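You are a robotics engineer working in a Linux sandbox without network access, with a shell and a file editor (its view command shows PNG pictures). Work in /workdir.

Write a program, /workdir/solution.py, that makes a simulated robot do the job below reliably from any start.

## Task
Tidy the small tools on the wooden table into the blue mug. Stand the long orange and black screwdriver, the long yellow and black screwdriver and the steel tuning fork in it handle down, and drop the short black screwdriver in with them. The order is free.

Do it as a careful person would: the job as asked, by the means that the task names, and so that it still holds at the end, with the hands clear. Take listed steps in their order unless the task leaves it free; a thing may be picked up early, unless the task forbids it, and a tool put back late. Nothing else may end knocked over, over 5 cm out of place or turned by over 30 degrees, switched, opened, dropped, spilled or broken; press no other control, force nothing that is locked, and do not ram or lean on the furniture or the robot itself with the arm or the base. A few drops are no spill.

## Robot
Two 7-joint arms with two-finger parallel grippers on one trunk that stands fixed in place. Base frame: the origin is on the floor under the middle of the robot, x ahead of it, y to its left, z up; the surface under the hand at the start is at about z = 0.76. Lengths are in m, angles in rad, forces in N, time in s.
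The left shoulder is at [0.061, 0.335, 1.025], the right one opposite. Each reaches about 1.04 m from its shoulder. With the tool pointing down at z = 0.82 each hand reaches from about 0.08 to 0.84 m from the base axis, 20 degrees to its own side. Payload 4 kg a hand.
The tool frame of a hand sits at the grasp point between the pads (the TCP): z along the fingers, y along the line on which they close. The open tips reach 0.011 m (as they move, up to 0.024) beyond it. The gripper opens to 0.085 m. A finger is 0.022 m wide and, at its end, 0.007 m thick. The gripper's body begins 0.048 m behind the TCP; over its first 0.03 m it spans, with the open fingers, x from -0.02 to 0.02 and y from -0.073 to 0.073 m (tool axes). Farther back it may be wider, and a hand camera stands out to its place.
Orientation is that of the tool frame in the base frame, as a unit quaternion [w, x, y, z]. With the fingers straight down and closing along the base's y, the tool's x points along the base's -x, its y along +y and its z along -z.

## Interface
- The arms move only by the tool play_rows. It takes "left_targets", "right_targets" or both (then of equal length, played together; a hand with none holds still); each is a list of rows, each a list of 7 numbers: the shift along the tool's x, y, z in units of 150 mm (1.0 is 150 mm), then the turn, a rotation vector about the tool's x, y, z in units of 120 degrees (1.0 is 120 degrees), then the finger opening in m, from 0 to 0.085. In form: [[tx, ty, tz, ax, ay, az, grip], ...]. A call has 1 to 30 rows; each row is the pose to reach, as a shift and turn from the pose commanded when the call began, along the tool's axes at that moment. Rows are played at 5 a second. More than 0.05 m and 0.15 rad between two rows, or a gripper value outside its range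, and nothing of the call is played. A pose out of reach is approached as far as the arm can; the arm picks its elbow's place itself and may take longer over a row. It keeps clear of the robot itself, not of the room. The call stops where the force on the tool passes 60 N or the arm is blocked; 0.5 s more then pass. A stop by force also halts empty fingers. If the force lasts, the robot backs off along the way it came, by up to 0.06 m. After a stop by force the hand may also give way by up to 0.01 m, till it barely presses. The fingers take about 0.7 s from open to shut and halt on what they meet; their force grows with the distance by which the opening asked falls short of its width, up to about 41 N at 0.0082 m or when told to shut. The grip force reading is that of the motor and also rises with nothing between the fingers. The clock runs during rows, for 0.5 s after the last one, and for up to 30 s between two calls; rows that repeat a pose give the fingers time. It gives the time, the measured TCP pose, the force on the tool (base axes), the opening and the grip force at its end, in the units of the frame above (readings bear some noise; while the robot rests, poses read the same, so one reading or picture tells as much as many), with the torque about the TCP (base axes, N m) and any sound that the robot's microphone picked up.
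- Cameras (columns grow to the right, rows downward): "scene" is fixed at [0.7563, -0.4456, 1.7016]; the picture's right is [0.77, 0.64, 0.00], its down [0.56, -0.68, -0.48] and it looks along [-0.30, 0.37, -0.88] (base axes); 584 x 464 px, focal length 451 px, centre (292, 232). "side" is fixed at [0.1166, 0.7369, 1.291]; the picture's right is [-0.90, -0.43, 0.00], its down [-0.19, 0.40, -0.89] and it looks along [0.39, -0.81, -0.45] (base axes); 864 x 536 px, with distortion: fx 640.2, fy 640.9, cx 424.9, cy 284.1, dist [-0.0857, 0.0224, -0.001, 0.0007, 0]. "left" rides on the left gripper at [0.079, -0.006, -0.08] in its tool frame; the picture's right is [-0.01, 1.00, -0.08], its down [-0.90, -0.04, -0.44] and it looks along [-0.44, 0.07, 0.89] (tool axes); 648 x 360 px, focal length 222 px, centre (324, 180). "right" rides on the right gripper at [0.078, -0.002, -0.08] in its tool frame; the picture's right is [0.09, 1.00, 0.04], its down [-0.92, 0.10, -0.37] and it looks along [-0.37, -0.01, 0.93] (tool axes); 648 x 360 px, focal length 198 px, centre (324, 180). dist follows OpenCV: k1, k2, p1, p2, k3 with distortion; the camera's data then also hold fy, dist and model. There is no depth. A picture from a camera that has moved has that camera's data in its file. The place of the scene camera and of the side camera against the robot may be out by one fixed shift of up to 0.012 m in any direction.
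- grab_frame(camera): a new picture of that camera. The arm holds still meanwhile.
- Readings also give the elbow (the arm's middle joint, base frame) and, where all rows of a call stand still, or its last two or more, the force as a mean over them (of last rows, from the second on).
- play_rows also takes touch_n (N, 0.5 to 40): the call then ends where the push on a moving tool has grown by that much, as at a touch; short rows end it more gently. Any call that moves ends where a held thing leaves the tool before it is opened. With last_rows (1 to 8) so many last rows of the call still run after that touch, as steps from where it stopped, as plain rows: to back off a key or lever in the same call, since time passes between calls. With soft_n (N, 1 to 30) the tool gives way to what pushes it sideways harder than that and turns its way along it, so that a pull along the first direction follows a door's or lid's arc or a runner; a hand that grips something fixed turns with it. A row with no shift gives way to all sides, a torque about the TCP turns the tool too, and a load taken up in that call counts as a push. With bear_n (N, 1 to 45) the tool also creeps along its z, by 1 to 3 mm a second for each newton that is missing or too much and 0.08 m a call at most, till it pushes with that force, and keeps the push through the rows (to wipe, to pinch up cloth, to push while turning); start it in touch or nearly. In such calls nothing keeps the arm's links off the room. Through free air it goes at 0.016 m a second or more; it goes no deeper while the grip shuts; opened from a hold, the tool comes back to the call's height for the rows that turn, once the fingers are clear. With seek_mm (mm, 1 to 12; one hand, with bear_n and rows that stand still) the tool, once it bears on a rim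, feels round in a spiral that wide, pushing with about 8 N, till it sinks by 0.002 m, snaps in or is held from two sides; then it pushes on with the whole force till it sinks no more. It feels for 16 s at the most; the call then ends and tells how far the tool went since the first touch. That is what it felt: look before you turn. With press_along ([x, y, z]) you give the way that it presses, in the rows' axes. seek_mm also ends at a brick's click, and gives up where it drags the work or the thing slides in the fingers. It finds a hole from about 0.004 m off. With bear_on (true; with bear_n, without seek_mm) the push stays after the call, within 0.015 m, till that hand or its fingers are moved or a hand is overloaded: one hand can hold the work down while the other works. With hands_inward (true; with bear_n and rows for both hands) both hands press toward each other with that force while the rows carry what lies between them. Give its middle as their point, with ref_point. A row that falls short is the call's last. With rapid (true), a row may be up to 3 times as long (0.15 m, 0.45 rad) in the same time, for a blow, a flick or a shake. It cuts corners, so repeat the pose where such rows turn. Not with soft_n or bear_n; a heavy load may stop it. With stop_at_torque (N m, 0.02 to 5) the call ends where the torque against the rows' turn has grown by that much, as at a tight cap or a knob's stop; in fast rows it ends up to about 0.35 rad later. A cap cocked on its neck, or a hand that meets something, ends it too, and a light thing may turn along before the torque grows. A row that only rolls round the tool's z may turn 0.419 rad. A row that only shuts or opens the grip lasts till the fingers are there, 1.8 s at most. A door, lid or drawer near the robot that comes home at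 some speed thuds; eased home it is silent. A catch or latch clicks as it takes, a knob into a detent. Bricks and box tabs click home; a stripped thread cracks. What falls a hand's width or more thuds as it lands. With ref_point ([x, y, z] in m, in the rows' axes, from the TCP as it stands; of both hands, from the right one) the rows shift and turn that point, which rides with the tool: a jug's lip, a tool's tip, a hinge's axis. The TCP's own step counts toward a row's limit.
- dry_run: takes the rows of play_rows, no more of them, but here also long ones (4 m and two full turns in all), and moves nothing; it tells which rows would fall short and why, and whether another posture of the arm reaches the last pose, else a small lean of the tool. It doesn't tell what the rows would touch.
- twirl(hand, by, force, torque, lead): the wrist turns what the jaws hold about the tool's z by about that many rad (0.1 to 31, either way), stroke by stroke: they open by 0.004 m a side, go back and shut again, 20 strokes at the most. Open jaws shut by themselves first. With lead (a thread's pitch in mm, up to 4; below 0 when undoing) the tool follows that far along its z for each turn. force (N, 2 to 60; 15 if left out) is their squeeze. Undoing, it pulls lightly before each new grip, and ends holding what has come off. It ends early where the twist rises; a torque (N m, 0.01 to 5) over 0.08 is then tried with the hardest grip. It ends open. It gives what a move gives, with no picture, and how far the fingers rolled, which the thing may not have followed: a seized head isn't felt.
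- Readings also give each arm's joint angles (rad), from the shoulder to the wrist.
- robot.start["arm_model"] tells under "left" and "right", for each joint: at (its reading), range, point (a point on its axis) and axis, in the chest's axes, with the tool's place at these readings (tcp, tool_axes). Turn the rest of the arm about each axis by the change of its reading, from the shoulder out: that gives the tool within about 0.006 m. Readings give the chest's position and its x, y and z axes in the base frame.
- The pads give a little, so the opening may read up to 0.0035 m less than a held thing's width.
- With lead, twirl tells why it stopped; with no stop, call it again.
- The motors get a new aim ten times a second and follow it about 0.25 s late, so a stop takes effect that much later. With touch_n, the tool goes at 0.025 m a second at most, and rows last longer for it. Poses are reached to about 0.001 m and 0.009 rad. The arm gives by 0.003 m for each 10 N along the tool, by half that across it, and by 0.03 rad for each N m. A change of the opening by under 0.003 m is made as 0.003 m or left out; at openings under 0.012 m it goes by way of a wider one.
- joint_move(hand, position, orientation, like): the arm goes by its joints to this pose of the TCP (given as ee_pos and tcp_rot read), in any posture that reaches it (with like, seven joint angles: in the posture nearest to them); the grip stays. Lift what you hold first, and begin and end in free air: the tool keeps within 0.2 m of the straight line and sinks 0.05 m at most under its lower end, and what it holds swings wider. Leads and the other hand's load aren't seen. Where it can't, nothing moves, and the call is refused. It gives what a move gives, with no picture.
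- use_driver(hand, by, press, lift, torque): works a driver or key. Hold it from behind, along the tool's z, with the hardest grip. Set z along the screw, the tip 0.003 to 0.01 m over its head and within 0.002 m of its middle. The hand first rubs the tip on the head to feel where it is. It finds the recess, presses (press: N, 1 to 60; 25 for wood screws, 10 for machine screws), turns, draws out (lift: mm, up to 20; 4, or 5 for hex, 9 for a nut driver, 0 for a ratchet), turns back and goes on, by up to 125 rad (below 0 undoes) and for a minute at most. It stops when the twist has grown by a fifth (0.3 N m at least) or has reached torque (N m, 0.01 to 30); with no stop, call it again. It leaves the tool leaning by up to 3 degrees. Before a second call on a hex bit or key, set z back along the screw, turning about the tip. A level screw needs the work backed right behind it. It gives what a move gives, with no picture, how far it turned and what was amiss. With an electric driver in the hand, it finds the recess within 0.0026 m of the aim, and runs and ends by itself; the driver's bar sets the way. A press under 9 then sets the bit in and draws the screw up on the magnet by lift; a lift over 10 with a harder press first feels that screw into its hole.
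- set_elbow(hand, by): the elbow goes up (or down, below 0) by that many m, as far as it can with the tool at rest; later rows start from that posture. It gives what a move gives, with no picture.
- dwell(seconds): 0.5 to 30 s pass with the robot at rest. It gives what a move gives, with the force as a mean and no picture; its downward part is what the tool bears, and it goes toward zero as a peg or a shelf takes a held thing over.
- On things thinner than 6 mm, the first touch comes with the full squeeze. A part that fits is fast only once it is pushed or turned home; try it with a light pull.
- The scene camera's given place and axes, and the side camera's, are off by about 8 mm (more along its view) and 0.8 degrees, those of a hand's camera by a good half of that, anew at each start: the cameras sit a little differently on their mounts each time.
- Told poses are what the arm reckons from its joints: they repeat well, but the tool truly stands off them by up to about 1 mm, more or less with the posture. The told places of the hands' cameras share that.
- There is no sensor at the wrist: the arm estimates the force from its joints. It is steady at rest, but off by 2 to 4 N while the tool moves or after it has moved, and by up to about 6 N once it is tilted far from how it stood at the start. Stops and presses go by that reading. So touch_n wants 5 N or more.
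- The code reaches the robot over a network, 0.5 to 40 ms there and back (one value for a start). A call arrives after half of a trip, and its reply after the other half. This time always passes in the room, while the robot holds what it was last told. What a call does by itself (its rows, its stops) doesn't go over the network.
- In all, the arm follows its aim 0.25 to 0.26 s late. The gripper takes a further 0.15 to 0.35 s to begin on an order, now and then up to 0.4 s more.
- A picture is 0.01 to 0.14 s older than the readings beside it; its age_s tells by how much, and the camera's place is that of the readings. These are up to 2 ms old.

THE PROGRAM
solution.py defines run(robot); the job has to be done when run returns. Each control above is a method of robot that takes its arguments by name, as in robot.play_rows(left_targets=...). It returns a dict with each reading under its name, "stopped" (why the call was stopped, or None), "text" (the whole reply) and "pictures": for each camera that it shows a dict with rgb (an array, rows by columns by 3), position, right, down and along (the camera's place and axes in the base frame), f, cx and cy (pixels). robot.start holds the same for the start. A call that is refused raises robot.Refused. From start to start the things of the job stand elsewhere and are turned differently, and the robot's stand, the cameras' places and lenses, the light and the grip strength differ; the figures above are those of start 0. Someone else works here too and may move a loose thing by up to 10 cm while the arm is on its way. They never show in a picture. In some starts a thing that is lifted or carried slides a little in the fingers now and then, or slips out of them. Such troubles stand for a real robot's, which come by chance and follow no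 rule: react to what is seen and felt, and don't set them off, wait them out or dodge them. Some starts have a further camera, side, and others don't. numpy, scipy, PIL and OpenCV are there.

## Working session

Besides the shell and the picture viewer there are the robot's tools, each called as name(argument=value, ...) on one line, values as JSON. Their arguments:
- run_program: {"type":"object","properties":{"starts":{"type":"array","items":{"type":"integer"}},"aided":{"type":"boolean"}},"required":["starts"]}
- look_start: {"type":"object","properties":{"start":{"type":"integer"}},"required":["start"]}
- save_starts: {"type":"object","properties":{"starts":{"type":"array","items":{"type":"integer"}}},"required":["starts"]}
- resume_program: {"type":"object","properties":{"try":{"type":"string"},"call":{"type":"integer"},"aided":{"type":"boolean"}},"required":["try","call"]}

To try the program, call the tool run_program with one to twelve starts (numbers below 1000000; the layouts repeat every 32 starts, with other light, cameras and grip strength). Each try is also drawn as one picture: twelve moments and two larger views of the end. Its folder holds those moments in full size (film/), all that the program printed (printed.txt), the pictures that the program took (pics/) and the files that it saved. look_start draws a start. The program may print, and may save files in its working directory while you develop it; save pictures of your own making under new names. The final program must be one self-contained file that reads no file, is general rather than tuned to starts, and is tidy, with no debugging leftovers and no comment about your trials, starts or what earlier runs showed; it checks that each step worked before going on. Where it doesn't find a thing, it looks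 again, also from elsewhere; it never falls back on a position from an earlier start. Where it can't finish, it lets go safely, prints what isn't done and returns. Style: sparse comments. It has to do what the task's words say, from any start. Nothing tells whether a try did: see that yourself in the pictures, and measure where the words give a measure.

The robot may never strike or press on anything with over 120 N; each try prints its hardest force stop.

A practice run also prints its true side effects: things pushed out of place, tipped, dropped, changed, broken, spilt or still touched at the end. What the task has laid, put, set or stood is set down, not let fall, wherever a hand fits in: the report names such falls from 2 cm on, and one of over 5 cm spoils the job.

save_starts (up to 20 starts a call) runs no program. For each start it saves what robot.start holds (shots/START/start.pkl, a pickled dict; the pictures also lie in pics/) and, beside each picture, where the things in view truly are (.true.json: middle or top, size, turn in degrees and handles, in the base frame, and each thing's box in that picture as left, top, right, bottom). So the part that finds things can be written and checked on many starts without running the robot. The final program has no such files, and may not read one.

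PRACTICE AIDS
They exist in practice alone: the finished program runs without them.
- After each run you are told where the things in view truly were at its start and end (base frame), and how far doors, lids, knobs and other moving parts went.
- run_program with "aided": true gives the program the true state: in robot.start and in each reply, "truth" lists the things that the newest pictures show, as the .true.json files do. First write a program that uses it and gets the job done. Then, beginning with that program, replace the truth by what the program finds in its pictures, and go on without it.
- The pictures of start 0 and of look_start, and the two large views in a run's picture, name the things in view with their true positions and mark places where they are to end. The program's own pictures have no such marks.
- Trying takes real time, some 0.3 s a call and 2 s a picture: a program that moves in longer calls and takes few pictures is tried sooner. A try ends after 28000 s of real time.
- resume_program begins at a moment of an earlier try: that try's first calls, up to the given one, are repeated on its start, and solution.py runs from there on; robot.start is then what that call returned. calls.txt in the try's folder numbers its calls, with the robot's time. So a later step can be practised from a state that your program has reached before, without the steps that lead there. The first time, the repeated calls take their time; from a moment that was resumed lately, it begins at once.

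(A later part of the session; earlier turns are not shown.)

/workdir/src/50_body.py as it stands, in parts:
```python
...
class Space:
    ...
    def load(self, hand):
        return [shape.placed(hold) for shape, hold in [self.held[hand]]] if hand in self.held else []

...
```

run_program(starts=[200,201,202,203,204,205,206,207,208,209,210,211])

```text
start 200: the program ran to its end; ended at 383 s after 209 calls; force stops 0; side effects: none; picture: runs/039_start200/film.png
truly, at the start (base frame, m): cross screwdriver middle [0.474, 0.234, 0.776], turned 29.0 degrees; mug middle [0.792, 0.15, 0.808], turned 45.0 degrees; flat screwdriver middle [0.788, -0.176, 0.776], turned 95.0 degrees; tuning fork middle [0.368, 0.023, 0.764], turned -8.0 degrees; stubby screwdriver middle [0.524, -0.073, 0.777], turned 146.0 degrees; kitchen scale tare button middle [0.359, -0.212, 0.78], slid to -0.0 (shut 0.0, open 0.002); kitchen scale middle [0.456, -0.242, 0.77], turned -140.0 degrees; trumpet middle [0.535, 0.576, 0.819], turned -92.0 degrees
truly, at the end (base frame, m): cross screwdriver middle [0.773, 0.157, 0.869], turned -172.0 degrees; mug middle [0.792, 0.152, 0.808], turned 42.0 degrees; flat screwdriver middle [0.8, 0.133, 0.874], turned 26.0 degrees; tuning fork middle [0.802, 0.153, 0.829], turned 22.0 degrees; stubby screwdriver middle [0.756, 0.13, 0.822], turned 168.0 degrees; kitchen scale tare button middle [0.359, -0.212, 0.78], slid to -0.0 (shut 0.0, open 0.002); trumpet middle [0.535, 0.576, 0.819], turned -92.0 degrees; kitchen scale middle [0.456, -0.242, 0.77], turned -140.0 degrees
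truly, parts that move: kitchen scale tare button slides from 0 (shut) to 2 (open) mm: -0 at the start, -0 to -0 on the way, -0 at the end; trumpet third valve slides from 0 (shut) to 15 (open) mm: -0 at the start, -0 to -0 on the way, -0 at the end; trumpet second valve slides from 0 (shut) to 15 (open) mm: -0 at the start, -0 to -0 on the way, -0 at the end; trumpet first valve slides from 0 (shut) to 15 (open) mm: -0 at the start, -0 to -0 on the way, -0 at the end; trumpet case lid turns from 0 (shut) to 92 (open) degrees: -0 at the start, -0 to -0 on the way, -0 at the end

start 201: the program ran to its end; ended at 432 s after 234 calls; force stops 0; side effects: none; picture: runs/039_start201/film.png
truly, at the start (base frame, m): cross screwdriver middle [0.614, 0.282, 0.776], turned -142.0 degrees; mug middle [0.519, 0.095, 0.808], turned 156.0 degrees; flat screwdriver middle [0.747, -0.248, 0.776], turned 64.0 degrees; tuning fork middle [0.417, 0.239, 0.764], turned 47.0 degrees; stubby screwdriver middle [0.48, -0.019, 0.777], turned -171.0 degrees; kitchen scale middle [0.517, -0.189, 0.77], turned -81.0 degrees; trumpet middle [0.463, 0.617, 0.819], turned -89.0 degrees; kitchen scale tare button middle [0.441, -0.257, 0.78], slid to -0.0 (shut 0.0, open 0.002); trumpet third valve middle [0.519, 0.613, 0.784], slid to -0.0 (shut 0.0, open 0.015); trumpet second valve middle [0.518, 0.638, 0.784], slid to -0.0 (shut 0.0, open 0.015)
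truly, at the end (base frame, m): cross screwdriver middle [0.533, 0.109, 0.869], turned 170.0 degrees; mug middle [0.521, 0.097, 0.808], turned 159.0 degrees; flat screwdriver middle [0.557, 0.08, 0.874], turned 15.0 degrees; tuning fork middle [0.563, 0.099, 0.828], turned 13.0 degrees; stubby screwdriver middle [0.514, 0.084, 0.823], turned 163.0 degrees; trumpet middle [0.463, 0.617, 0.819], turned -89.0 degrees; kitchen scale tare button middle [0.441, -0.257, 0.78], slid to -0.0 (shut 0.0, open 0.002)
truly, parts that move: kitchen scale tare button slides from 0 (shut) to 2 (open) mm: -0 at the start, -0 to -0 on the way, -0 at the end; trumpet third valve slides from 0 (shut) to 15 (open) mm: -0 at the start, -0 to -0 on the way, -0 at the end; trumpet second valve slides from 0 (shut) to 15 (open) mm: -0 at the start, -0 to -0 on the way, -0 at the end; trumpet first valve slides from 0 (shut) to 15 (open) mm: -0 at the start, -0 to -0 on the way, -0 at the end; trumpet case lid turns from 0 (shut) to 92 (open) degrees: -0 at the start, -0 to -0 on the way, -0 at the end

start 202: the program ran to its end; ended at 408 s after 218 calls; force stops 0; side effects: none; picture: runs/039_start202/film.png
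truly, at the start (base frame, m): cross screwdriver middle [0.398, 0.163, 0.768], turned 7.0 degrees; mug middle [0.704, 0.05, 0.8], turned 56.0 degrees; flat screwdriver middle [0.806, -0.079, 0.768], turned 88.0 degrees; tuning fork middle [0.284, -0.078, 0.756], turned -37.0 degrees; stubby screwdriver middle [0.306, 0.023, 0.769], turned 159.0 degrees; kitchen scale middle [0.468, -0.257, 0.762], turned -94.0 degrees; kitchen scale tare button middle [0.379, -0.306, 0.772], slid to -0.0 (shut 0.0, open 0.002); trumpet middle [0.505, 0.589, 0.811], turned -89.0 degrees
truly, at the end (base frame, m): cross screwdriver middle [0.693, 0.057, 0.861], turned -178.0 degrees; mug middle [0.705, 0.054, 0.8], turned 54.0 degrees; flat screwdriver middle [0.714, 0.028, 0.866], turned 16.0 degrees; tuning fork middle [0.72, 0.047, 0.82], turned 12.0 degrees; stubby screwdriver middle [0.671, 0.038, 0.815], turned 150.0 degrees; kitchen scale tare button middle [0.379, -0.306, 0.772], slid to -0.0 (shut 0.0, open 0.002); trumpet middle [0.505, 0.589, 0.811], turned -89.0 degrees; kitchen scale middle [0.468, -0.257, 0.762], turned -94.0 degrees
truly, parts that move: kitchen scale tare button slides from 0 (shut) to 2 (open) mm: -0 at the start, -0 to -0 on the way, -0 at the end; trumpet third valve slides from 0 (shut) to 15 (open) mm: -0 at the start, -0 to -0 on the way, -0 at the end; trumpet second valve slides from 0 (shut) to 15 (open) mm: -0 at the start, -0 to -0 on the way, -0 at the end; trumpet case lid turns from 0 (shut) to 92 (open) degrees: -0 at the start, -0 to -0 on the way, -0 at the end

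start 203: the program ran to its end; ended at 446 s after 252 calls; force stops 0; side effects: none; picture: runs/039_start203/film.png
truly, at the start (base frame, m): cross screwdriver middle [0.744, 0.162, 0.781], turned -117.0 degrees; mug middle [0.594, 0.167, 0.813], turned 145.0 degrees; flat screwdriver middle [0.728, -0.103, 0.781], turned 6.0 degrees; tuning fork middle [0.533, -0.026, 0.768], turned -122.0 degrees; stubby screwdriver middle [0.335, -0.096, 0.782], turned 169.0 degrees; kitchen scale tare button middle [0.468, -0.35, 0.784], slid to -0.0 (shut 0.0, open 0.002); kitchen scale middle [0.553, -0.294, 0.774], turned -89.0 degrees; trumpet middle [0.435, 0.574, 0.823], turned -95.0 degrees
truly, at the end (base frame, m): cross screwdriver middle [0.597, 0.173, 0.874], turned -163.0 degrees; mug middle [0.594, 0.169, 0.813], turned 145.0 degrees; flat screwdriver middle [0.63, 0.158, 0.879], turned 46.0 degrees; tuning fork middle [0.626, 0.179, 0.833], turned 44.0 degrees; stubby screwdriver middle [0.59, 0.142, 0.82], turned -160.0 degrees; trumpet middle [0.435, 0.574, 0.823], turned -95.0 degrees; kitchen scale tare button middle [0.468, -0.35, 0.784], slid to -0.0 (shut 0.0, open 0.002)
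truly, parts that move: kitchen scale tare button slides from 0 (shut) to 2 (open) mm: -0 at the start, -0 to -0 on the way, -0 at the end; trumpet third valve slides from 0 (shut) to 15 (open) mm: -0 at the start, -0 to -0 on the way, -0 at the end; trumpet second valve slides from 0 (shut) to 15 (open) mm: -0 at the start, -0 to -0 on the way, -0 at the end; trumpet case lid turns from 0 (shut) to 92 (open) degrees: -0 at the start, -0 to -0 on the way, -0 at the end; trumpet first valve slides from 0 (shut) to 15 (open) mm: -0 at the start, -0 to -0 on the way, -0 at the end

start 204: the program ran to its end; ended at 335 s after 192 calls; force stops 0; side effects: none; picture: runs/039_start204/film.png
truly, at the start (base frame, m): cross screwdriver middle [0.386, 0.183, 0.778], turned 89.0 degrees; mug middle [0.601, -0.069, 0.81], turned -122.0 degrees; flat screwdriver middle [0.804, -0.059, 0.778], turned -178.0 degrees; tuning fork middle [0.46, -0.05, 0.766], turned -152.0 degrees; stubby screwdriver middle [0.443, -0.138, 0.779], turned -18.0 degrees; trumpet middle [0.503, 0.347, 0.821], turned -97.0 degrees; trumpet third valve middle [0.558, 0.335, 0.786], slid to -0.0 (shut 0.0, open 0.015); trumpet second valve middle [0.561, 0.36, 0.786], slid to -0.0 (shut 0.0, open 0.015); trumpet first valve middle [0.563, 0.385, 0.785], slid to -0.0 (shut 0.0, open 0.015)
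truly, at the end (base frame, m): cross screwdriver middle [0.592, -0.051, 0.871], turned -88.0 degrees; mug middle [0.598, -0.069, 0.81], turned -123.0 degrees; flat screwdriver middle [0.623, -0.038, 0.877], turned 93.0 degrees; tuning fork middle [0.609, -0.027, 0.83], turned 91.0 degrees; stubby screwdriver middle [0.612, -0.078, 0.818], turned -66.0 degrees; kitchen scale tare button middle [0.402, -0.422, 0.782], slid to -0.0 (shut 0.0, open 0.002); trumpet middle [0.503, 0.347, 0.821], turned -97.0 degrees; kitchen scale middle [0.486, -0.365, 0.772], turned -88.0 degrees
truly, parts that move: trumpet third valve slides from 0 (shut) to 15 (open) mm: -0 at the start, -0 to -0 on the way, -0 at the end; trumpet second valve slides from 0 (shut) to 15 (open) mm: -0 at the start, -0 to -0 on the way, -0 at the end; trumpet first valve slides from 0 (shut) to 15 (open) mm: -0 at the start, -0 to -0 on the way, -0 at the end; kitchen scale tare button slides from 0 (shut) to 2 (open) mm: -0 at the start, -0 to -0 on the way, -0 at the end; trumpet case lid turns from 0 (shut) to 92 (open) degrees: -0 at the start, -0 to -0 on the way, -0 at the end

start 205: the program ran to its end; ended at 432 s after 233 calls; force stops 0; side effects: none; picture: runs/039_start205/film.png
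truly, at the start (base frame, m): cross screwdriver middle [0.503, 0.18, 0.779], turned -172.0 degrees; mug middle [0.644, 0.054, 0.811], turned 34.0 degrees; flat screwdriver middle [0.886, -0.206, 0.779], turned -89.0 degrees; tuning fork middle [0.449, -0.145, 0.766], turned -122.0 degrees; stubby screwdriver middle [0.728, -0.114, 0.78], turned -45.0 degrees; kitchen scale tare button middle [0.585, -0.375, 0.782], slid to -0.0 (shut 0.0, open 0.002); trumpet middle [0.385, 0.513, 0.821], turned -62.0 degrees; kitchen scale middle [0.664, -0.31, 0.772], turned -83.0 degrees
truly, at the end (base frame, m): cross screwdriver middle [0.639, 0.061, 0.872], turned 138.0 degrees; mug middle [0.645, 0.054, 0.811], turned 28.0 degrees; flat screwdriver middle [0.637, 0.026, 0.877], turned -18.0 degrees; tuning fork middle [0.656, 0.042, 0.831], turned -10.0 degrees; stubby screwdriver middle [0.608, 0.052, 0.823], turned 163.0 degrees; trumpet middle [0.385, 0.513, 0.821], turned -62.0 degrees
truly, parts that move: kitchen scale tare button slides from 0 (shut) to 2 (open) mm: -0 at the start, -0 to -0 on the way, -0 at the end; trumpet third valve slides from 0 (shut) to 15 (open) mm: -0 at the start, -0 to -0 on the way, -0 at the end; trumpet second valve slides from 0 (shut) to 15 (open) mm: -0 at the start, -0 to -0 on the way, -0 at the end; trumpet first valve slides from 0 (shut) to 15 (open) mm: -0 at the start, -0 to -0 on the way, -0 at the end; trumpet case lid turns from 0 (shut) to 92 (open) degrees: -0 at the start, -0 to -0 on the way, -0 at the end

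start 206: the program ran to its end; ended at 411 s after 223 calls; force stops 0; side effects: none; picture: runs/039_start206/film.png
truly, at the start (base frame, m): cross screwdriver middle [0.285, 0.276, 0.782], turned 101.0 degrees; mug middle [0.725, 0.315, 0.814], turned 69.0 degrees; flat screwdriver middle [0.723, -0.083, 0.782], turned 12.0 degrees; tuning fork middle [0.547, 0.126, 0.77], turned 25.0 degrees; stubby screwdriver middle [0.285, -0.071, 0.783], turned 70.0 degrees; kitchen scale middle [0.447, -0.096, 0.776], turned -85.0 degrees; kitchen scale tare button middle [0.366, -0.159, 0.786], slid to -0.0 (shut 0.0, open 0.002); trumpet middle [0.365, 0.586, 0.825], turned -77.0 degrees
truly, at the end (base frame, m): cross screwdriver middle [0.708, 0.316, 0.875], turned 167.0 degrees; mug middle [0.725, 0.315, 0.814], turned 67.0 degrees; flat screwdriver middle [0.739, 0.293, 0.88], turned 34.0 degrees; tuning fork middle [0.74, 0.311, 0.834], turned 29.0 degrees; stubby screwdriver middle [0.698, 0.283, 0.825], turned -162.0 degrees; trumpet middle [0.365, 0.586, 0.825], turned -77.0 degrees; kitchen scale tare button middle [0.366, -0.159, 0.786], slid to -0.0 (shut 0.0, open 0.002)
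truly, parts that move: kitchen scale tare button slides from 0 (shut) to 2 (open) mm: -0 at the start, -0 to -0 on the way, -0 at the end; trumpet third valve slides from 0 (shut) to 15 (open) mm: -0 at the start, -0 to -0 on the way, -0 at the end; trumpet second valve slides from 0 (shut) to 15 (open) mm: -0 at the start, -0 to -0 on the way, -0 at the end; trumpet first valve slides from 0 (shut) to 15 (open) mm: -0 at the start, -0 to -0 on the way, -0 at the end; trumpet case lid turns from 0 (shut) to 92 (open) degrees: -0 at the start, -0 to -0 on the way, -0 at the end

start 207: the program ran to its end; ended at 2260 s after 1224 calls; force stops 0; side effects: none; picture: runs/039_start207/film.png
truly, at the start (base frame, m): cross screwdriver middle [0.59, 0.194, 0.773], turned 122.0 degrees; mug middle [0.702, -0.054, 0.805], turned -54.0 degrees; flat screwdriver middle [0.732, -0.219, 0.773], turned 178.0 degrees; tuning fork middle [0.4, 0.112, 0.76], turned 180.0 degrees; stubby screwdriver middle [0.462, -0.022, 0.774], turned -67.0 degrees; kitchen scale middle [0.489, -0.323, 0.766], turned -90.0 degrees; kitchen scale tare button middle [0.403, -0.378, 0.776], slid to -0.0 (shut 0.0, open 0.002); trumpet middle [0.399, 0.539, 0.815], turned -107.0 degrees
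truly, at the end (base frame, m): cross screwdriver middle [0.689, -0.017, 0.866], turned 165.0 degrees; mug middle [0.697, -0.049, 0.805], turned -57.0 degrees; flat screwdriver middle [0.701, -0.051, 0.871], turned -5.0 degrees; tuning fork middle [0.714, -0.034, 0.825], turned 15.0 degrees; stubby screwdriver middle [0.663, -0.035, 0.816], turned 148.0 degrees; trumpet middle [0.399, 0.539, 0.815], turned -107.0 degrees; kitchen scale tare button middle [0.41, -0.377, 0.776], slid to -0.0 (shut 0.0, open 0.002); trumpet third valve middle [0.451, 0.519, 0.781], slid to -0.0 (shut 0.0, open 0.015); kitchen scale middle [0.5, -0.328, 0.766], turned -94.0 degrees; trumpet second valve middle [0.458, 0.542, 0.78], slid to -0.0 (shut 0.0, open 0.015)
truly, parts that move: kitchen scale tare button slides from 0 (shut) to 2 (open) mm: -0 at the start, -0 to -0 on the way, -0 at the end; trumpet third valve slides from 0 (shut) to 15 (open) mm: -0 at the start, -0 to -0 on the way, -0 at the end; trumpet second valve slides from 0 (shut) to 15 (open) mm: -0 at the start, -0 to -0 on the way, -0 at the end; trumpet first valve slides from 0 (shut) to 15 (open) mm: -0 at the start, -0 to -0 on the way, -0 at the end; trumpet case lid turns from 0 (shut) to 92 (open) degrees: -0 at the start, -0 to -0 on the way, -0 at the end

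start 208: the program ran to its end; ended at 367 s after 203 calls; force stops 0; side effects: none; picture: runs/039_start208/film.png
truly, at the start (base frame, m): cross screwdriver middle [0.717, -0.263, 0.765], turned -12.0 degrees; mug middle [0.656, 0.075, 0.797], turned 66.0 degrees; flat screwdriver middle [0.484, 0.266, 0.765], turned 2.0 degrees; tuning fork middle [0.479, 0.084, 0.753], turned 56.0 degrees; stubby screwdriver middle [0.294, 0.064, 0.766], turned -78.0 degrees; kitchen scale tare button middle [0.367, -0.326, 0.769], slid to -0.0 (shut 0.0, open 0.002); kitchen scale middle [0.442, -0.256, 0.759], turned -80.0 degrees
truly, at the end (base frame, m): cross screwdriver middle [0.639, 0.074, 0.858], turned -151.0 degrees; mug middle [0.65, 0.075, 0.797], turned 67.0 degrees; flat screwdriver middle [0.661, 0.045, 0.864], turned 9.0 degrees; tuning fork middle [0.668, 0.067, 0.818], turned 18.0 degrees; stubby screwdriver middle [0.619, 0.051, 0.81], turned 163.0 degrees; trumpet middle [0.427, 0.582, 0.808], turned -123.0 degrees; kitchen scale tare button middle [0.367, -0.326, 0.769], slid to -0.0 (shut 0.0, open 0.002); kitchen scale middle [0.442, -0.256, 0.759], turned -80.0 degrees
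truly, parts that move: kitchen scale tare button slides from 0 (shut) to 2 (open) mm: -0 at the start, -0 to -0 on the way, -0 at the end; trumpet third valve slides from 0 (shut) to 15 (open) mm: -0 at the start, -0 to -0 on the way, -0 at the end; trumpet second valve slides from 0 (shut) to 15 (open) mm: -0 at the start, -0 to -0 on the way, -0 at the end; trumpet case lid turns from 0 (shut) to 92 (open) degrees: -0 at the start, -0 to -0 on the way, -0 at the end

start 209: the program ran to its end; ended at 522 s after 250 calls; force stops 0; side effects: none; picture: runs/039_start209/film.png
truly, at the start (base frame, m): cross screwdriver middle [0.365, 0.171, 0.766], turned -180.0 degrees; mug middle [0.608, 0.048, 0.798], turned -89.0 degrees; flat screwdriver middle [0.658, -0.18, 0.766], turned 65.0 degrees; tuning fork middle [0.282, 0.105, 0.754], turned -4.0 degrees; stubby screwdriver middle [0.346, -0.014, 0.767], turned -27.0 degrees; trumpet middle [0.403, 0.496, 0.809], turned -104.0 degrees; kitchen scale middle [0.385, -0.226, 0.76], turned -92.0 degrees; kitchen scale tare button middle [0.298, -0.279, 0.77], slid to -0.0 (shut 0.0, open 0.002); trumpet third valve middle [0.455, 0.479, 0.774], slid to -0.0 (shut 0.0, open 0.015)
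truly, at the end (base frame, m): cross screwdriver middle [0.609, 0.086, 0.859], turned 162.0 degrees; mug middle [0.608, 0.05, 0.798], turned -89.0 degrees; flat screwdriver middle [0.621, 0.051, 0.865], turned -5.0 degrees; tuning fork middle [0.635, 0.069, 0.819], turned 3.0 degrees; stubby screwdriver middle [0.583, 0.063, 0.806], turned -177.0 degrees; trumpet middle [0.403, 0.496, 0.809], turned -104.0 degrees; kitchen scale tare button middle [0.298, -0.279, 0.77], slid to -0.0 (shut 0.0, open 0.002); trumpet third valve middle [0.455, 0.479, 0.774], slid to -0.0 (shut 0.0, open 0.015); kitchen scale middle [0.385, -0.226, 0.76], turned -92.0 degrees; trumpet second valve middle [0.461, 0.503, 0.774], slid to -0.0 (shut 0.0, open 0.015); trumpet first valve middle [0.467, 0.527, 0.774], slid to -0.0 (shut 0.0, open 0.015)
truly, parts that move: kitchen scale tare button slides from 0 (shut) to 2 (open) mm: -0 at the start, -0 to -0 on the way, -0 at the end; trumpet third valve slides from 0 (shut) to 15 (open) mm: -0 at the start, -0 to -0 on the way, -0 at the end; trumpet second valve slides from 0 (shut) to 15 (open) mm: -0 at the start, -0 to -0 on the way, -0 at the end; trumpet first valve slides from 0 (shut) to 15 (open) mm: -0 at the start, -0 to -0 on the way, -0 at the end; trumpet case lid turns from 0 (shut) to 92 (open) degrees: -0 at the start, -0 to -0 on the way, -0 at the end

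start 210: the program ran to its end; ended at 413 s after 216 calls; force stops 0; side effects: none; picture: runs/039_start210/film.png
truly, at the start (base frame, m): cross screwdriver middle [0.586, 0.232, 0.773], turned -23.0 degrees; mug middle [0.746, 0.118, 0.805], turned 14.0 degrees; flat screwdriver middle [0.822, -0.213, 0.773], turned -51.0 degrees; tuning fork middle [0.448, -0.039, 0.76], turned -140.0 degrees; stubby screwdriver middle [0.618, -0.129, 0.774], turned -74.0 degrees; kitchen scale tare button middle [0.46, -0.378, 0.776], slid to -0.0 (shut 0.0, open 0.002); kitchen scale middle [0.544, -0.319, 0.766], turned -88.0 degrees
truly, at the end (base frame, m): cross screwdriver middle [0.724, 0.137, 0.866], turned 155.0 degrees; mug middle [0.744, 0.122, 0.805], turned 11.0 degrees; flat screwdriver middle [0.745, 0.107, 0.871], turned 16.0 degrees; tuning fork middle [0.752, 0.126, 0.825], turned 15.0 degrees; stubby screwdriver middle [0.703, 0.112, 0.813], turned -167.0 degrees; kitchen scale tare button middle [0.46, -0.378, 0.776], slid to -0.0 (shut 0.0, open 0.002); trumpet middle [0.485, 0.587, 0.815], turned -75.0 degrees
truly, parts that move: kitchen scale tare button slides from 0 (shut) to 2 (open) mm: -0 at the start, -0 to -0 on the way, -0 at the end; trumpet third valve slides from 0 (shut) to 15 (open) mm: -0 at the start, -0 to -0 on the way, -0 at the end; trumpet second valve slides from 0 (shut) to 15 (open) mm: -0 at the start, -0 to -0 on the way, -0 at the end; trumpet case lid turns from 0 (shut) to 92 (open) degrees: -0 at the start, -0 to -0 on the way, -0 at the end; trumpet first valve slides from 0 (shut) to 15 (open) mm: -0 at the start, -0 to -0 on the way, -0 at the end

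start 211: the program ran to its end; ended at 394 s after 199 calls; force stops 0; side effects: none; picture: runs/039_start211/film.png
truly, at the start (base frame, m): cross screwdriver middle [0.618, 0.271, 0.77], turned -106.0 degrees; mug middle [0.76, 0.064, 0.803], turned 174.0 degrees; flat screwdriver middle [0.831, -0.271, 0.771], turned 118.0 degrees; tuning fork middle [0.45, 0.3, 0.758], turned 93.0 degrees; stubby screwdriver middle [0.439, 0.12, 0.772], turned 122.0 degrees; kitchen scale tare button middle [0.487, -0.224, 0.774], slid to -0.0 (shut 0.0, open 0.002)
truly, at the end (base frame, m): cross screwdriver middle [0.78, 0.084, 0.864], turned 157.0 degrees; mug middle [0.762, 0.067, 0.803], turned 175.0 degrees; flat screwdriver middle [0.796, 0.05, 0.868], turned 1.0 degrees; tuning fork middle [0.806, 0.065, 0.823], turned 1.0 degrees; stubby screwdriver middle [0.754, 0.063, 0.824], turned 145.0 degrees; kitchen scale tare button middle [0.487, -0.224, 0.774], slid to -0.0 (shut 0.0, open 0.002)
truly, parts that move: kitchen scale tare button slides from 0 (shut) to 2 (open) mm: -0 at the start, -0 to -0 on the way, -0 at the end
```

View /workdir/runs/039_start207/film.png

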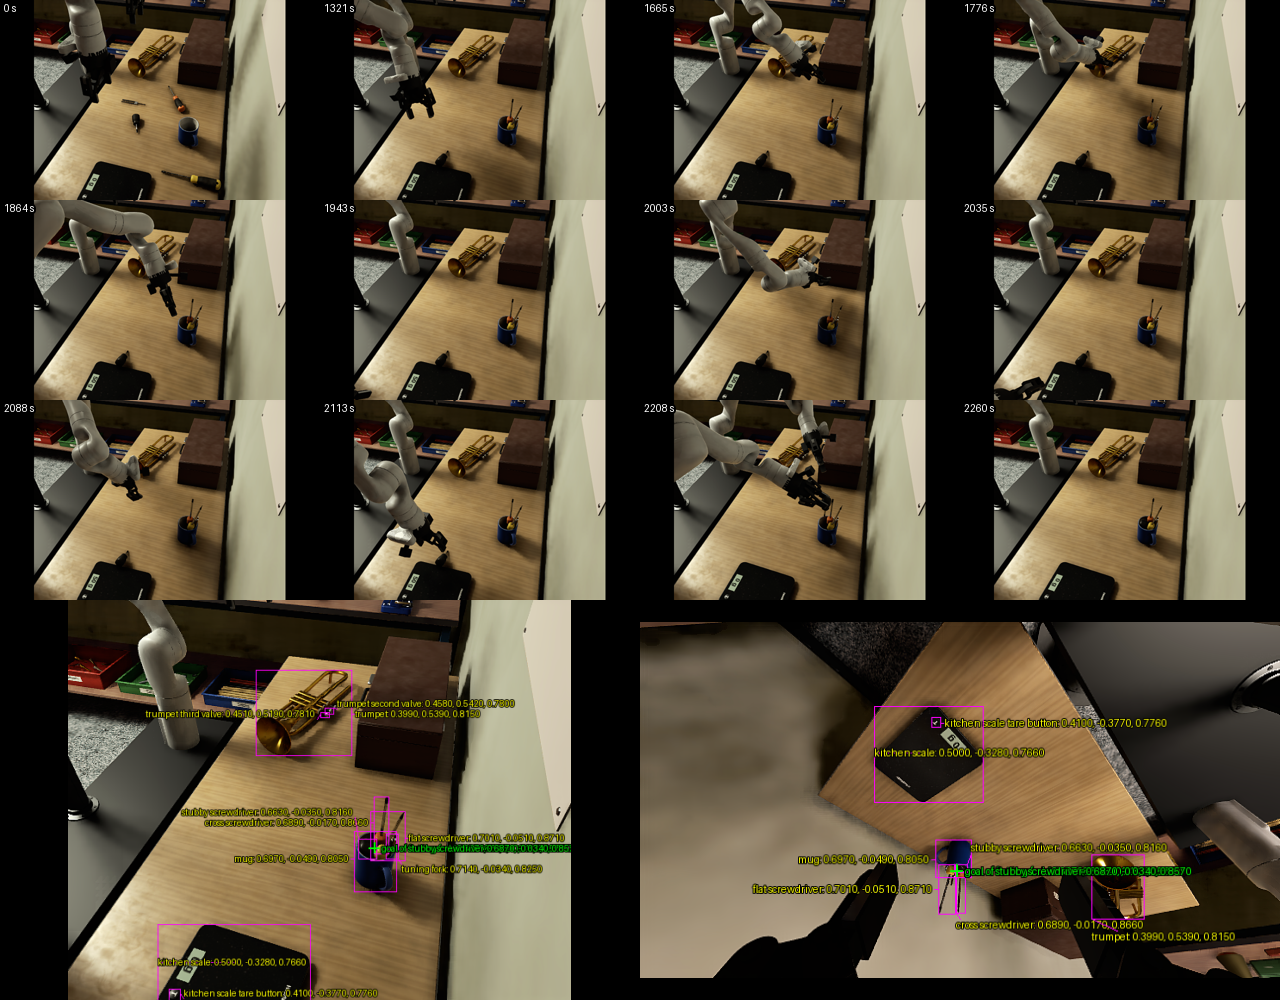

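```bash
cd /workdir && head -30 runs/039_start207/calls.txt | cut -c1-200; grep -c . runs/039_start207/calls.txt; grep -n -i "stop\|left the" runs/039_start207/calls.txt | cut -c1-200 | head -30; ls runs/039_start207/pics | wc -l
```

```text
1 1.9 s play_rows
2 1.9 s grab_frame
3 2.0 s grab_frame
4 2.1 s grab_frame
5 4.8 s play_rows
6 4.9 s grab_frame
7 4.9 s grab_frame
8 8.0 s play_rows
9 8.0 s grab_frame
10 8.1 s grab_frame
11 11.5 s play_rows
12 11.5 s grab_frame
13 11.5 s grab_frame
14 14.3 s play_rows
15 14.3 s grab_frame
16 14.4 s grab_frame
17 47.7 s joint_move
18 50.9 s joint_move
19 55.1 s joint_move
20 59.2 s joint_move
21 60.1 s play_rows
22 60.1 s grab_frame
23 60.2 s grab_frame
24 61.9 s play_rows
25 65.2 s play_rows
26 65.2 s grab_frame
27 66.3 s play_rows
28 69.0 s play_rows
29 69.7 s play_rows
30 69.7 s grab_frame
1224
972
```

```bash
cd /workdir && python3 - <<'E'
import glob,cv2,numpy as np
fs=sorted(glob.glob('runs/039_start207/pics/*scene.png'),key=lambda f:int(f.split('/')[-1].split('_')[0]))
print(len(fs))
ims=[]
for f in fs[:36]:
    im=cv2.imread(f)[200:464,60:460]; im=cv2.resize((255*(im/255.)**.7).astype(np.uint8),None,fx=.6,fy=.6,interpolation=cv2.INTER_AREA); cv2.putText(im,f.split('/')[-1][:4],(2,12),0,.45,(0,255,255)); ims.append(im)
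cv2.imwrite('/tmp/m.png',np.vstack([np.hstack(ims[i:i+6]) for i in range(0,36,6)]))
E
```

```text
212
```

View /tmp/m.png

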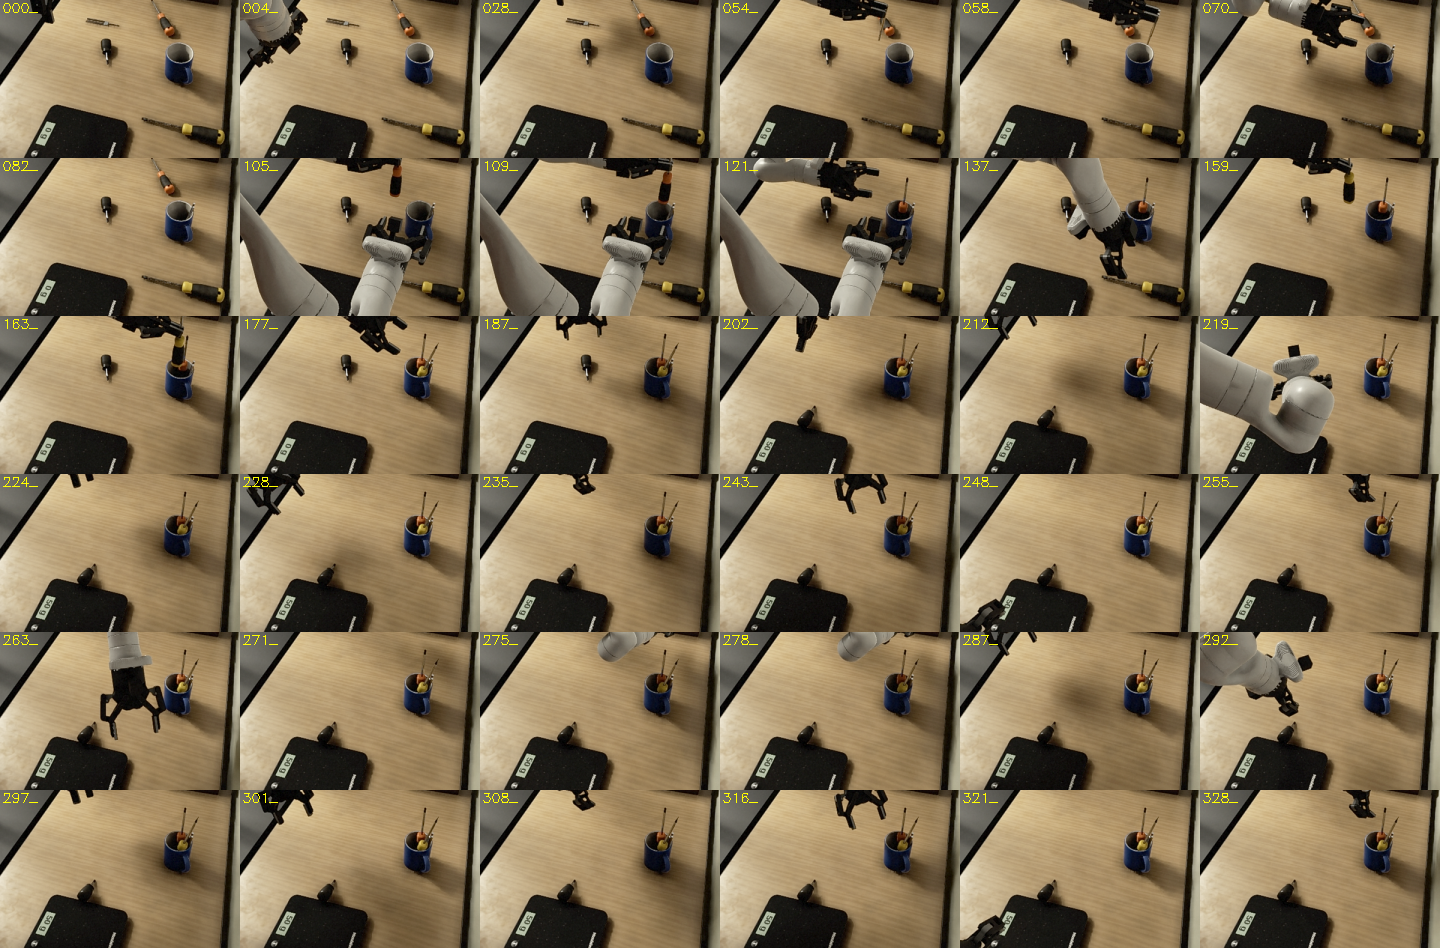

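```bash
cd /workdir && python3 - <<'E'
import glob,cv2,numpy as np,json
fs=sorted(glob.glob('runs/039_start207/pics/*.png'),key=lambda f:int(f.split('/')[-1].split('_')[0]))
print([f.split('/')[-1][:-4] for f in fs[-44:]])
ims=[]
for f in fs[-36:-6]:
    im=cv2.imread(f)
    im=im[230:464,60:460] if 'scene' in f else im[:,20:630]
    im=cv2.resize((255*(im/255.)**.7).astype(np.uint8),(280,165),interpolation=cv2.INTER_AREA); cv2.putText(im,f.split('/')[-1][:-4],(2,12),0,.45,(0,255,255)); ims.append(im)
cv2.imwrite('/tmp/m.png',np.vstack([np.hstack(ims[i:i+5]) for i in range(0,30,5)]))
print(open(fs[-1][:-3]+'json').read()[:600])
E
tail -130 runs/039_start207/calls.txt | awk '{printf "%s:%s ",$1,substr($4,1,4)}'
```

```text
['1139_right', '1140_scene', '1144_right', '1145_scene', '1147_right', '1148_scene', '1154_left', '1155_scene', '1157_left', '1158_scene', '1160_left', '1161_scene', '1167_right', '1168_scene', '1169_left', '1170_right', '1171_scene', '1175_right', '1176_scene', '1179_right', '1182_right', '1189_right', '1190_scene', '1193_right', '1197_right', '1201_left', '1202_right', '1203_scene', '1208_right', '1209_scene', '1212_right', '1215_right', '1225_left', '1226_right', '1227_scene', '1229_left', '1230_right', '1231_scene', '1238_left', '1239_right', '1240_scene', '1245_left', '1246_right', '1247_scene']
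{"position": [0.7305, -0.6192, 1.5245], "right": [0.9675, 0.2527, 0.0], "down": [0.1716, -0.6571, -0.734], "along": [-0.1855, 0.7101, -0.6792], "f": 523.1, "cx": 292.0, "cy": 232.0, "age_s": 0.092}
1095:grab 1096:grab 1097:join 1098:join 1099:grab 1100:grab 1101:join 1102:join 1103:join 1104:grab 1105:grab 1106:join 1107:join 1108:join 1109:join 1110:grab 1111:grab 1112:join 1113:join 1114:join 1115:grab 1116:grab 1117:join 1118:grab 1119:grab 1120:join 1121:join 1122:join 1123:join 1124:join 1125:grab 1126:grab 1127:join 1128:grab 1129:grab 1130:join 1131:grab 1132:grab 1133:join 1134:join 1135:join 1136:join 1137:play 1138:grab 1139:grab 1140:grab 1141:grab 1142:grab 1143:join 1144:join 1145:play 1146:grab 1147:grab 1148:play 1149:play 1150:grab 1151:play 1152:play 1153:grab 1154:play 1155:play 1156:join 1157:join 1158:join 1159:play 1160:grab 1161:grab 1162:play 1163:play 1164:grab 1165:play 1166:play 1167:play 1168:grab 1169:play 1170:play 1171:play 1172:grab 1173:grab 1174:grab 1175:join 1176:join 1177:join 1178:play 1179:grab 1180:grab 1181:play 1182:play 1183:grab 1184:play 1185:play 1186:grab 1187:play 1188:play 1189:play 1190:join 1191:join 1192:join 1193:join 1194:join 1195:join 1196:grab 1197:grab 1198:grab 1199:play 1200:grab 1201:grab 1202:grab 1203:play 1204:play 1205:play 1206:play 1207:play 1208:play 1209:grab 1210:grab 1211:grab 1212:play 1213:play 1214:play 1215:play 1216:grab 1217:grab 1218:grab 1219:join 1220:join 1221:join 1222:join 1223:join 1224:play 
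```

View /tmp/m.png

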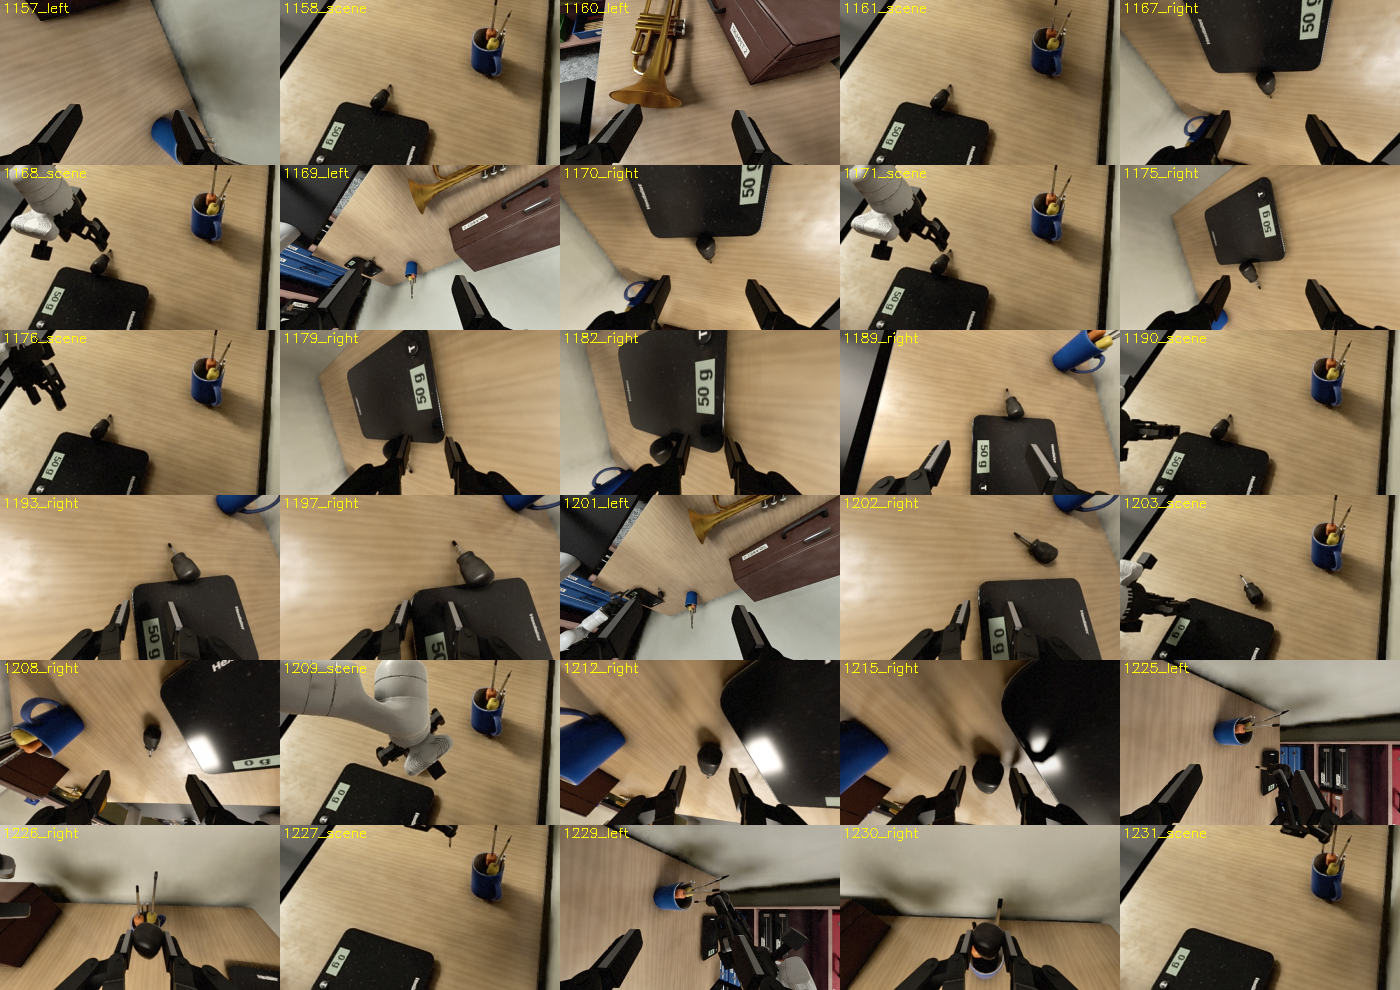

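```bash
cd /workdir && cat dev/x_prop.py; cat src/20_view.py; python3 - <<'E'
import json,glob
f=sorted(glob.glob('shots/*/**/*scene*.true.json',recursive=True))[0]
t=json.load(open(f)); t=t['things'] if isinstance(t,dict) else t
print([x for x in t if 'scale' in x['name']])
E
```

```text
_work = Job.work
def work(self):
    sp, P, body = self.space, self.planner, self.body
    def misplace(shape, poses):
        for _ in range(4):
            try:
                for h in list(sp.held): self.check_hold(h)
                if shape not in sp.lying and not sp.held: self.scout.seek(shape)
                opt, pose = next((o, p) for o in P.takes(shape) for p in poses if len(P.picks(shape, p, o.hand, o.grasp, BRUSH)[0]))
                self.pick(shape, opt); hand, grasp = opt.hand, opt.grasp
                q, _, c = P.picks(shape, pose, hand, grasp, BRUSH); sp.travel(hand, q, c)
                above, near, at = pick_path(pose @ grasp.hold.inverse())
                body.move(hand, near); body.feel(hand, at); body.grip(hand, grasp.gap); del sp.held[hand]; body.move(hand, near, above, step=.012); body.grip(hand, OPEN)
                self.scout.last_seen[shape] = shape.middle(pose); note('MISPLACED', shape.name); return
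            except (Setback, StopIteration, KeyError) as e: note('x', repr(e))
    c = sp.clutter; base = c.cells[:, :, 0][c.flat]
    o = sp.lying[ORANGE_DRIVER]; k = int(sp.mug[0] * 1e4) % 2
    misplace(FORK, [FORK.lying(o(Z * (.15, .12)[k]) + s * o.R[:, 1] * .035, t * o.R[:, 1], sp.table.z + .018) for s in (1, -1) for t in (1, -1)])
    e = base[norm(base - [.6, -.05, .76], axis=1).argmin()]; out = unit(level(e - base[norm(base - e, axis=1) < .05].mean(0)))
    self.steps.update({s: 99 for s in (YELLOW_DRIVER, STUBBY)}); _work(self); self.steps[YELLOW_DRIVER] = 0
    misplace(YELLOW_DRIVER, [YELLOW_DRIVER.lying(e + .06 * out, -out, sp.table.z + .02)])
    _work(self); self.steps[STUBBY] = 0
    misplace(STUBBY, [STUBBY.lying(e + .016 * out, s * np.cross(Z, out), sp.table.z + .02) for s in (1, -1)])
    _work(self)
Job.work = work
# ---------------------------------------------------------------- pictures

WOOD, BLACK, STEEL, ORANGE, YELLOW, BLUE, PLAIN = range(7)


def blur(image, sigma):
    return cv2.GaussianBlur(image.astype(np.float32), (0, 0), sigma)


def ramp(value, zero, one):
    return np.clip((value - zero) / (one - zero), 0, 1)


def pack(image, kind=np.uint8):
    """Ratings of up to 1 as small integers, to spare memory."""
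    return (np.clip(image, -1, 1) * np.iinfo(kind).max).round().astype(kind)


def unpack(image):
    return image / np.float32(np.iinfo(image.dtype).max) if image.dtype.kind in "iu" else image


def sample(image, uv):
    flat = uv.reshape(-1, 2)
    grid = np.zeros((len(flat) // 1024 + 1, 1024, 2), np.float32)
    grid.reshape(-1, 2)[:len(flat)] = flat
    values = cv2.remap(image, grid, None, cv2.INTER_LINEAR).reshape(-1, *image.shape[2:])
    return unpack(values[:len(flat)]).reshape(uv.shape[:-1] + image.shape[2:])


class View:
    """One picture with its camera; clear is 0 where the robot is in the way."""

    def __init__(self, camera, picture, robot_balls, offset):
        self.camera, self.robot_balls = camera, robot_balls
        self.rgb = np.ascontiguousarray(picture["rgb"], np.uint8)
        self.f = np.array([picture["f"], picture.get("fy") or picture["f"]], np.float32)
        self.middle = np.array([picture["cx"], picture["cy"]], np.float32) - 0.5
        if picture.get("dist") is not None:
            lens = np.vstack([np.c_[np.diag(self.f), self.middle], Z])
            self.rgb = cv2.undistort(self.rgb, lens, np.array(picture["dist"], float))
        axes = np.column_stack([picture[key] for key in ("right", "down", "along")])
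        self.told = Pose(np.array(picture["position"], float), rot(rotvec(axes)))
        gy, gx = np.gradient(blur(self.rgb, 0.5), axis=(0, 1)) / (blur(self.rgb, 3) + 25)
        size = np.sqrt(dot(gx, gx) + dot(gy, gy)) + 1e-6
        fine = np.dstack([dot(gx, gx) - dot(gy, gy), 2 * dot(gx, gy)]) / (size * (size + 0.3))[..., None]
        self.edges = pack(1.6 * blur(fine, 2.5), np.int16), pack(fine, np.int16)
        self.correct(offset)

    def correct(self, offset):
        self.pose = self.told @ offset
        rays, hidden = self.rays(2), False
        for *centre, radius in self.robot_balls:
            centre, radius = np.float32(centre - self.pose.p), radius * 1.05 + 0.001
            if norm(centre) > radius + 0.02:
                hidden = hidden | (rays @ centre > np.sqrt(centre @ centre - radius ** 2))
        self.clear = cv2.resize(pack(np.float32(~hidden)), self.rgb.shape[1::-1])
        self.clear[[0, 1, -2, -1]] = self.clear[:, [0, 1, -2, -1]] = 0

    def sight(self, uv):
        flat = (uv - self.middle) / self.f
        return unit(np.concatenate([flat, np.ones_like(flat[..., :1])], -1))

    def rays(self, step):
        v, u = np.mgrid[:self.rgb.shape[0]:step, :self.rgb.shape[1]:step] + (step - 1) / 2
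        return np.float32(self.sight(np.dstack([u, v])) @ self.pose.R.T)

    def project(self, points):
        local = np.float32((points.reshape(-1, 3) - self.pose.p) @ self.pose.R)
        uv = local[:, :2] * (self.f / np.maximum(local[:, 2:], 1e-3)) + self.middle
        return uv.reshape(*points.shape[:-1], 2)

    def at(self, image, points):
        return sample(image, self.project(points))

    def log(self):
        return np.log(blur(self.rgb, 0.5) + 10)

    def wood_samples(self):
        points = plane((0.4, 0.75), (-0.25, 0.3), 0.76, 0.01)
        colours = self.at(self.log(), points)[self.at(self.clear, points) > 0.99]
        return colours[(colours[:, 0] > colours[:, 2] + 0.25) & (colours[:, 0] > 3.9)]

    def sort_colours(self, wood):
        """Rates each pixel from 0 to 1 for each kind of surface, against this camera's colour of the wood."""
        log = self.log()
        shade = (np.exp(log[..., 1:2]) - 10) / (np.exp(wood[1]) - 10)
        red, _, blue = cv2.split(blur(log - np.log(shade * (np.exp(wood) - 10) + 10), 0.5))
        light = log.max(2) - wood[0]
        bare = ramp(np.hypot(1.4 * red, blue), 0.2, 0.12) * ramp(light, -0.95, -0.65)
        weight = bare[..., None] + 1e-3
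        around = cv2.blur(bare[..., None] * log + 1e-3 * wood, (25, 25)) / cv2.blur(weight, (25, 25))[..., None]
        odd = log - around
        blues = ramp(blue - red, 0.65, 0.95)
        steel = np.maximum(ramp(odd[..., 2] - odd[..., 0], 0.1, 0.3), ramp(abs(odd[..., 0]), 0.15, 0.45))
        glare = cv2.morphologyEx(log.min(2), cv2.MORPH_OPEN, np.ones((15, 15), np.uint8))
        steel *= 1 - ramp(glare - wood[2], 0.1, 0.2) * ramp(log.min(2) - glare, 0.2, 0.08)
        black = ramp(light - np.clip(blue - red, -0.5, 0.25), -0.75, -1.25) * (1 - blues)
        orange = ramp(red, 0.12, 0.28) * ramp(light, -1.4, -0.9)
        yellow = ramp(blue, -0.2, -0.4) * ramp(red, 0.2, 0.08) * ramp(light, -1.0, -0.5)
        kinds = np.dstack([bare, black, steel, orange, yellow, blues, 1 - steel])
        self.kinds = pack(kinds * unpack(self.clear)[..., None])


def skew_lines(a, da, b, db):
    """The gap between two lines of sight, and how far along each they pass."""
    across = np.cross(da, db)
    size = norm(across, axis=-1) + 1e-9
    return (dot(b - a, across) / size, dot(np.cross(b - a, db), across) / size ** 2,
            dot(np.cross(b - a, da), across) / size ** 2)


def shared_features(views):
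    """Rows of (view, view, sight, sight, tolerance) for the spots that two pictures share."""
    sift = cv2.SIFT_create(1500, 3, 0.015, 10, 1.6, enable_precise_upscale=True)
    found, rows = [], [np.empty((0, 9))]
    for index, view in enumerate(views):
        grey = np.uint8(255 * (cv2.cvtColor(view.rgb, cv2.COLOR_RGB2GRAY) / 255) ** 0.7)
        spots, marks = sift.detectAndCompute(grey, np.uint8(blur(unpack(view.clear), 2) > 0.99))
        if len(spots) > 10:
            slop = (0.2 + 0.04 * np.array([spot.size for spot in spots])) / view.f[0]
            found.append((index, view.told, view.sight(np.array([spot.pt for spot in spots])),
                          np.sqrt(marks / marks.sum(1, keepdims=True)), slop))
    for (i, a, sight_a, marks_a, slop_a), (j, b, sight_b, marks_b, slop_b) in itertools.combinations(found, 2):
        if norm(a.p - b.p) < 0.05:
            continue
        likeness = marks_a @ marks_b.T
        mate = likeness.argmax(1)
        second, best = np.partition(likeness, -2, 1)[:, -2:].T
        gap, far_a, far_b = skew_lines(a.p, sight_a @ a.R.T, b.p, sight_b[mate] @ b.R.T)
        good = ((likeness.argmax(0)[mate] == np.arange(len(mate))) & (1 - best < 0.75 * (1 - second))
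                & (abs(gap) < 0.012 + 0.015 * (far_a + far_b))
                & (np.minimum(far_a, far_b) > 0.16) & (np.maximum(far_a, far_b) < 2.5))
        tolerance = np.hypot(far_a * slop_a, far_b * slop_b[mate])
        rows.append(np.c_[np.tile([i, j], (len(mate), 1)), sight_a, sight_b[mate], tolerance][good])
    return np.vstack(rows)


def calibrate(views):
    """How each camera truly sits against its told place, from the spots that the pictures share."""
    cameras = sorted({view.camera for view in views})
    owner = [cameras.index(view.camera) for view in views]
    spread = np.array([np.repeat((0.004, 0.008) if camera in HANDS else (0.012, 0.015), 3) for camera in cameras])
    places, axes = (np.array(part) for part in zip(*(view.told for view in views)))
    rows = shared_features(views)
    i, j = rows[:, :2].T.astype(int)

    def misses(x):
        offset = (x.reshape(-1, 6) * spread)[owner]
        p, R = places + dot(axes, offset[:, None, :3]), axes @ rot(offset[:, 3:])
        return skew_lines(p[i], dot(R[i], rows[:, None, 2:5]), p[j], dot(R[j], rows[:, None, 5:8]))[0] / rows[:, 8]

    x = np.zeros(spread.size)
    for width in 1.5 + np.geomspace(40, 0.02, 40):
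        miss = misses(x)
        J = np.array([(misses(x + 1e-3 * e) - miss) / 1e-3 for e in np.eye(len(x))])
        weighted = J / (1 + (miss / width) ** 2) ** 1.5
        x -= np.linalg.solve(weighted @ J.T + np.eye(len(x)), weighted @ miss + x)
    return {camera: Pose(o[:3], rot(o[3:])) for camera, o in zip(cameras, x.reshape(-1, 6) * spread)}


def plane(x, y, z, step):
    """A grid of points over the ranges x and y."""
    gx, gy = np.meshgrid(np.arange(*x, step), np.arange(*y, step), indexing="ij")
    return np.dstack([gx, gy, np.full_like(gx, z)])


def table_height(views):
    """The height at which the wood's grain agrees best among the pictures."""
    heights, agreement = np.arange(0.735, 0.786, 0.001), []
    layers = []
    for view in views:
        grey = view.log()[..., :2].mean(2)
        grain = np.clip(blur(grey, 0.6) - blur(grey, 3), -0.05, 0.05)
        layers.append(grain * ramp(blur(unpack(view.kinds[..., WOOD]), 3), 0.9, 1))
    for z in heights:
        points = plane((0.25, 0.85), (-0.4, 0.4), z, 0.004)
        grains = np.array([view.at(layer, points) for view, layer in zip(views, layers)])
        agreement.append((grains.sum(0) ** 2).sum() - (grains ** 2).sum())
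    weight = ramp(np.array(agreement), 0.9 * max(agreement), max(agreement))
    return float(heights @ weight / weight.sum())
[{'name': 'kitchen scale tare button', 'centre': [0.46, -0.355, 0.779], 'handles': [[0.46, -0.355, 0.78]], 'moves': 'slides', 'axis': [0.0, 0.0, -1.0], 'now': -0.0, 'shut_open': [0.0, 0.002], 'box': [197, 329, 205, 338]}, {'name': 'kitchen scale', 'centre': [0.551, -0.308, 0.769], 'size': [0.17, 0.22, 0.018], 'yaw': -95.0, 'tilt': 0, 'foot_top_z': [0.76, 0.778], 'box': [187, 285, 312, 411]}]
```

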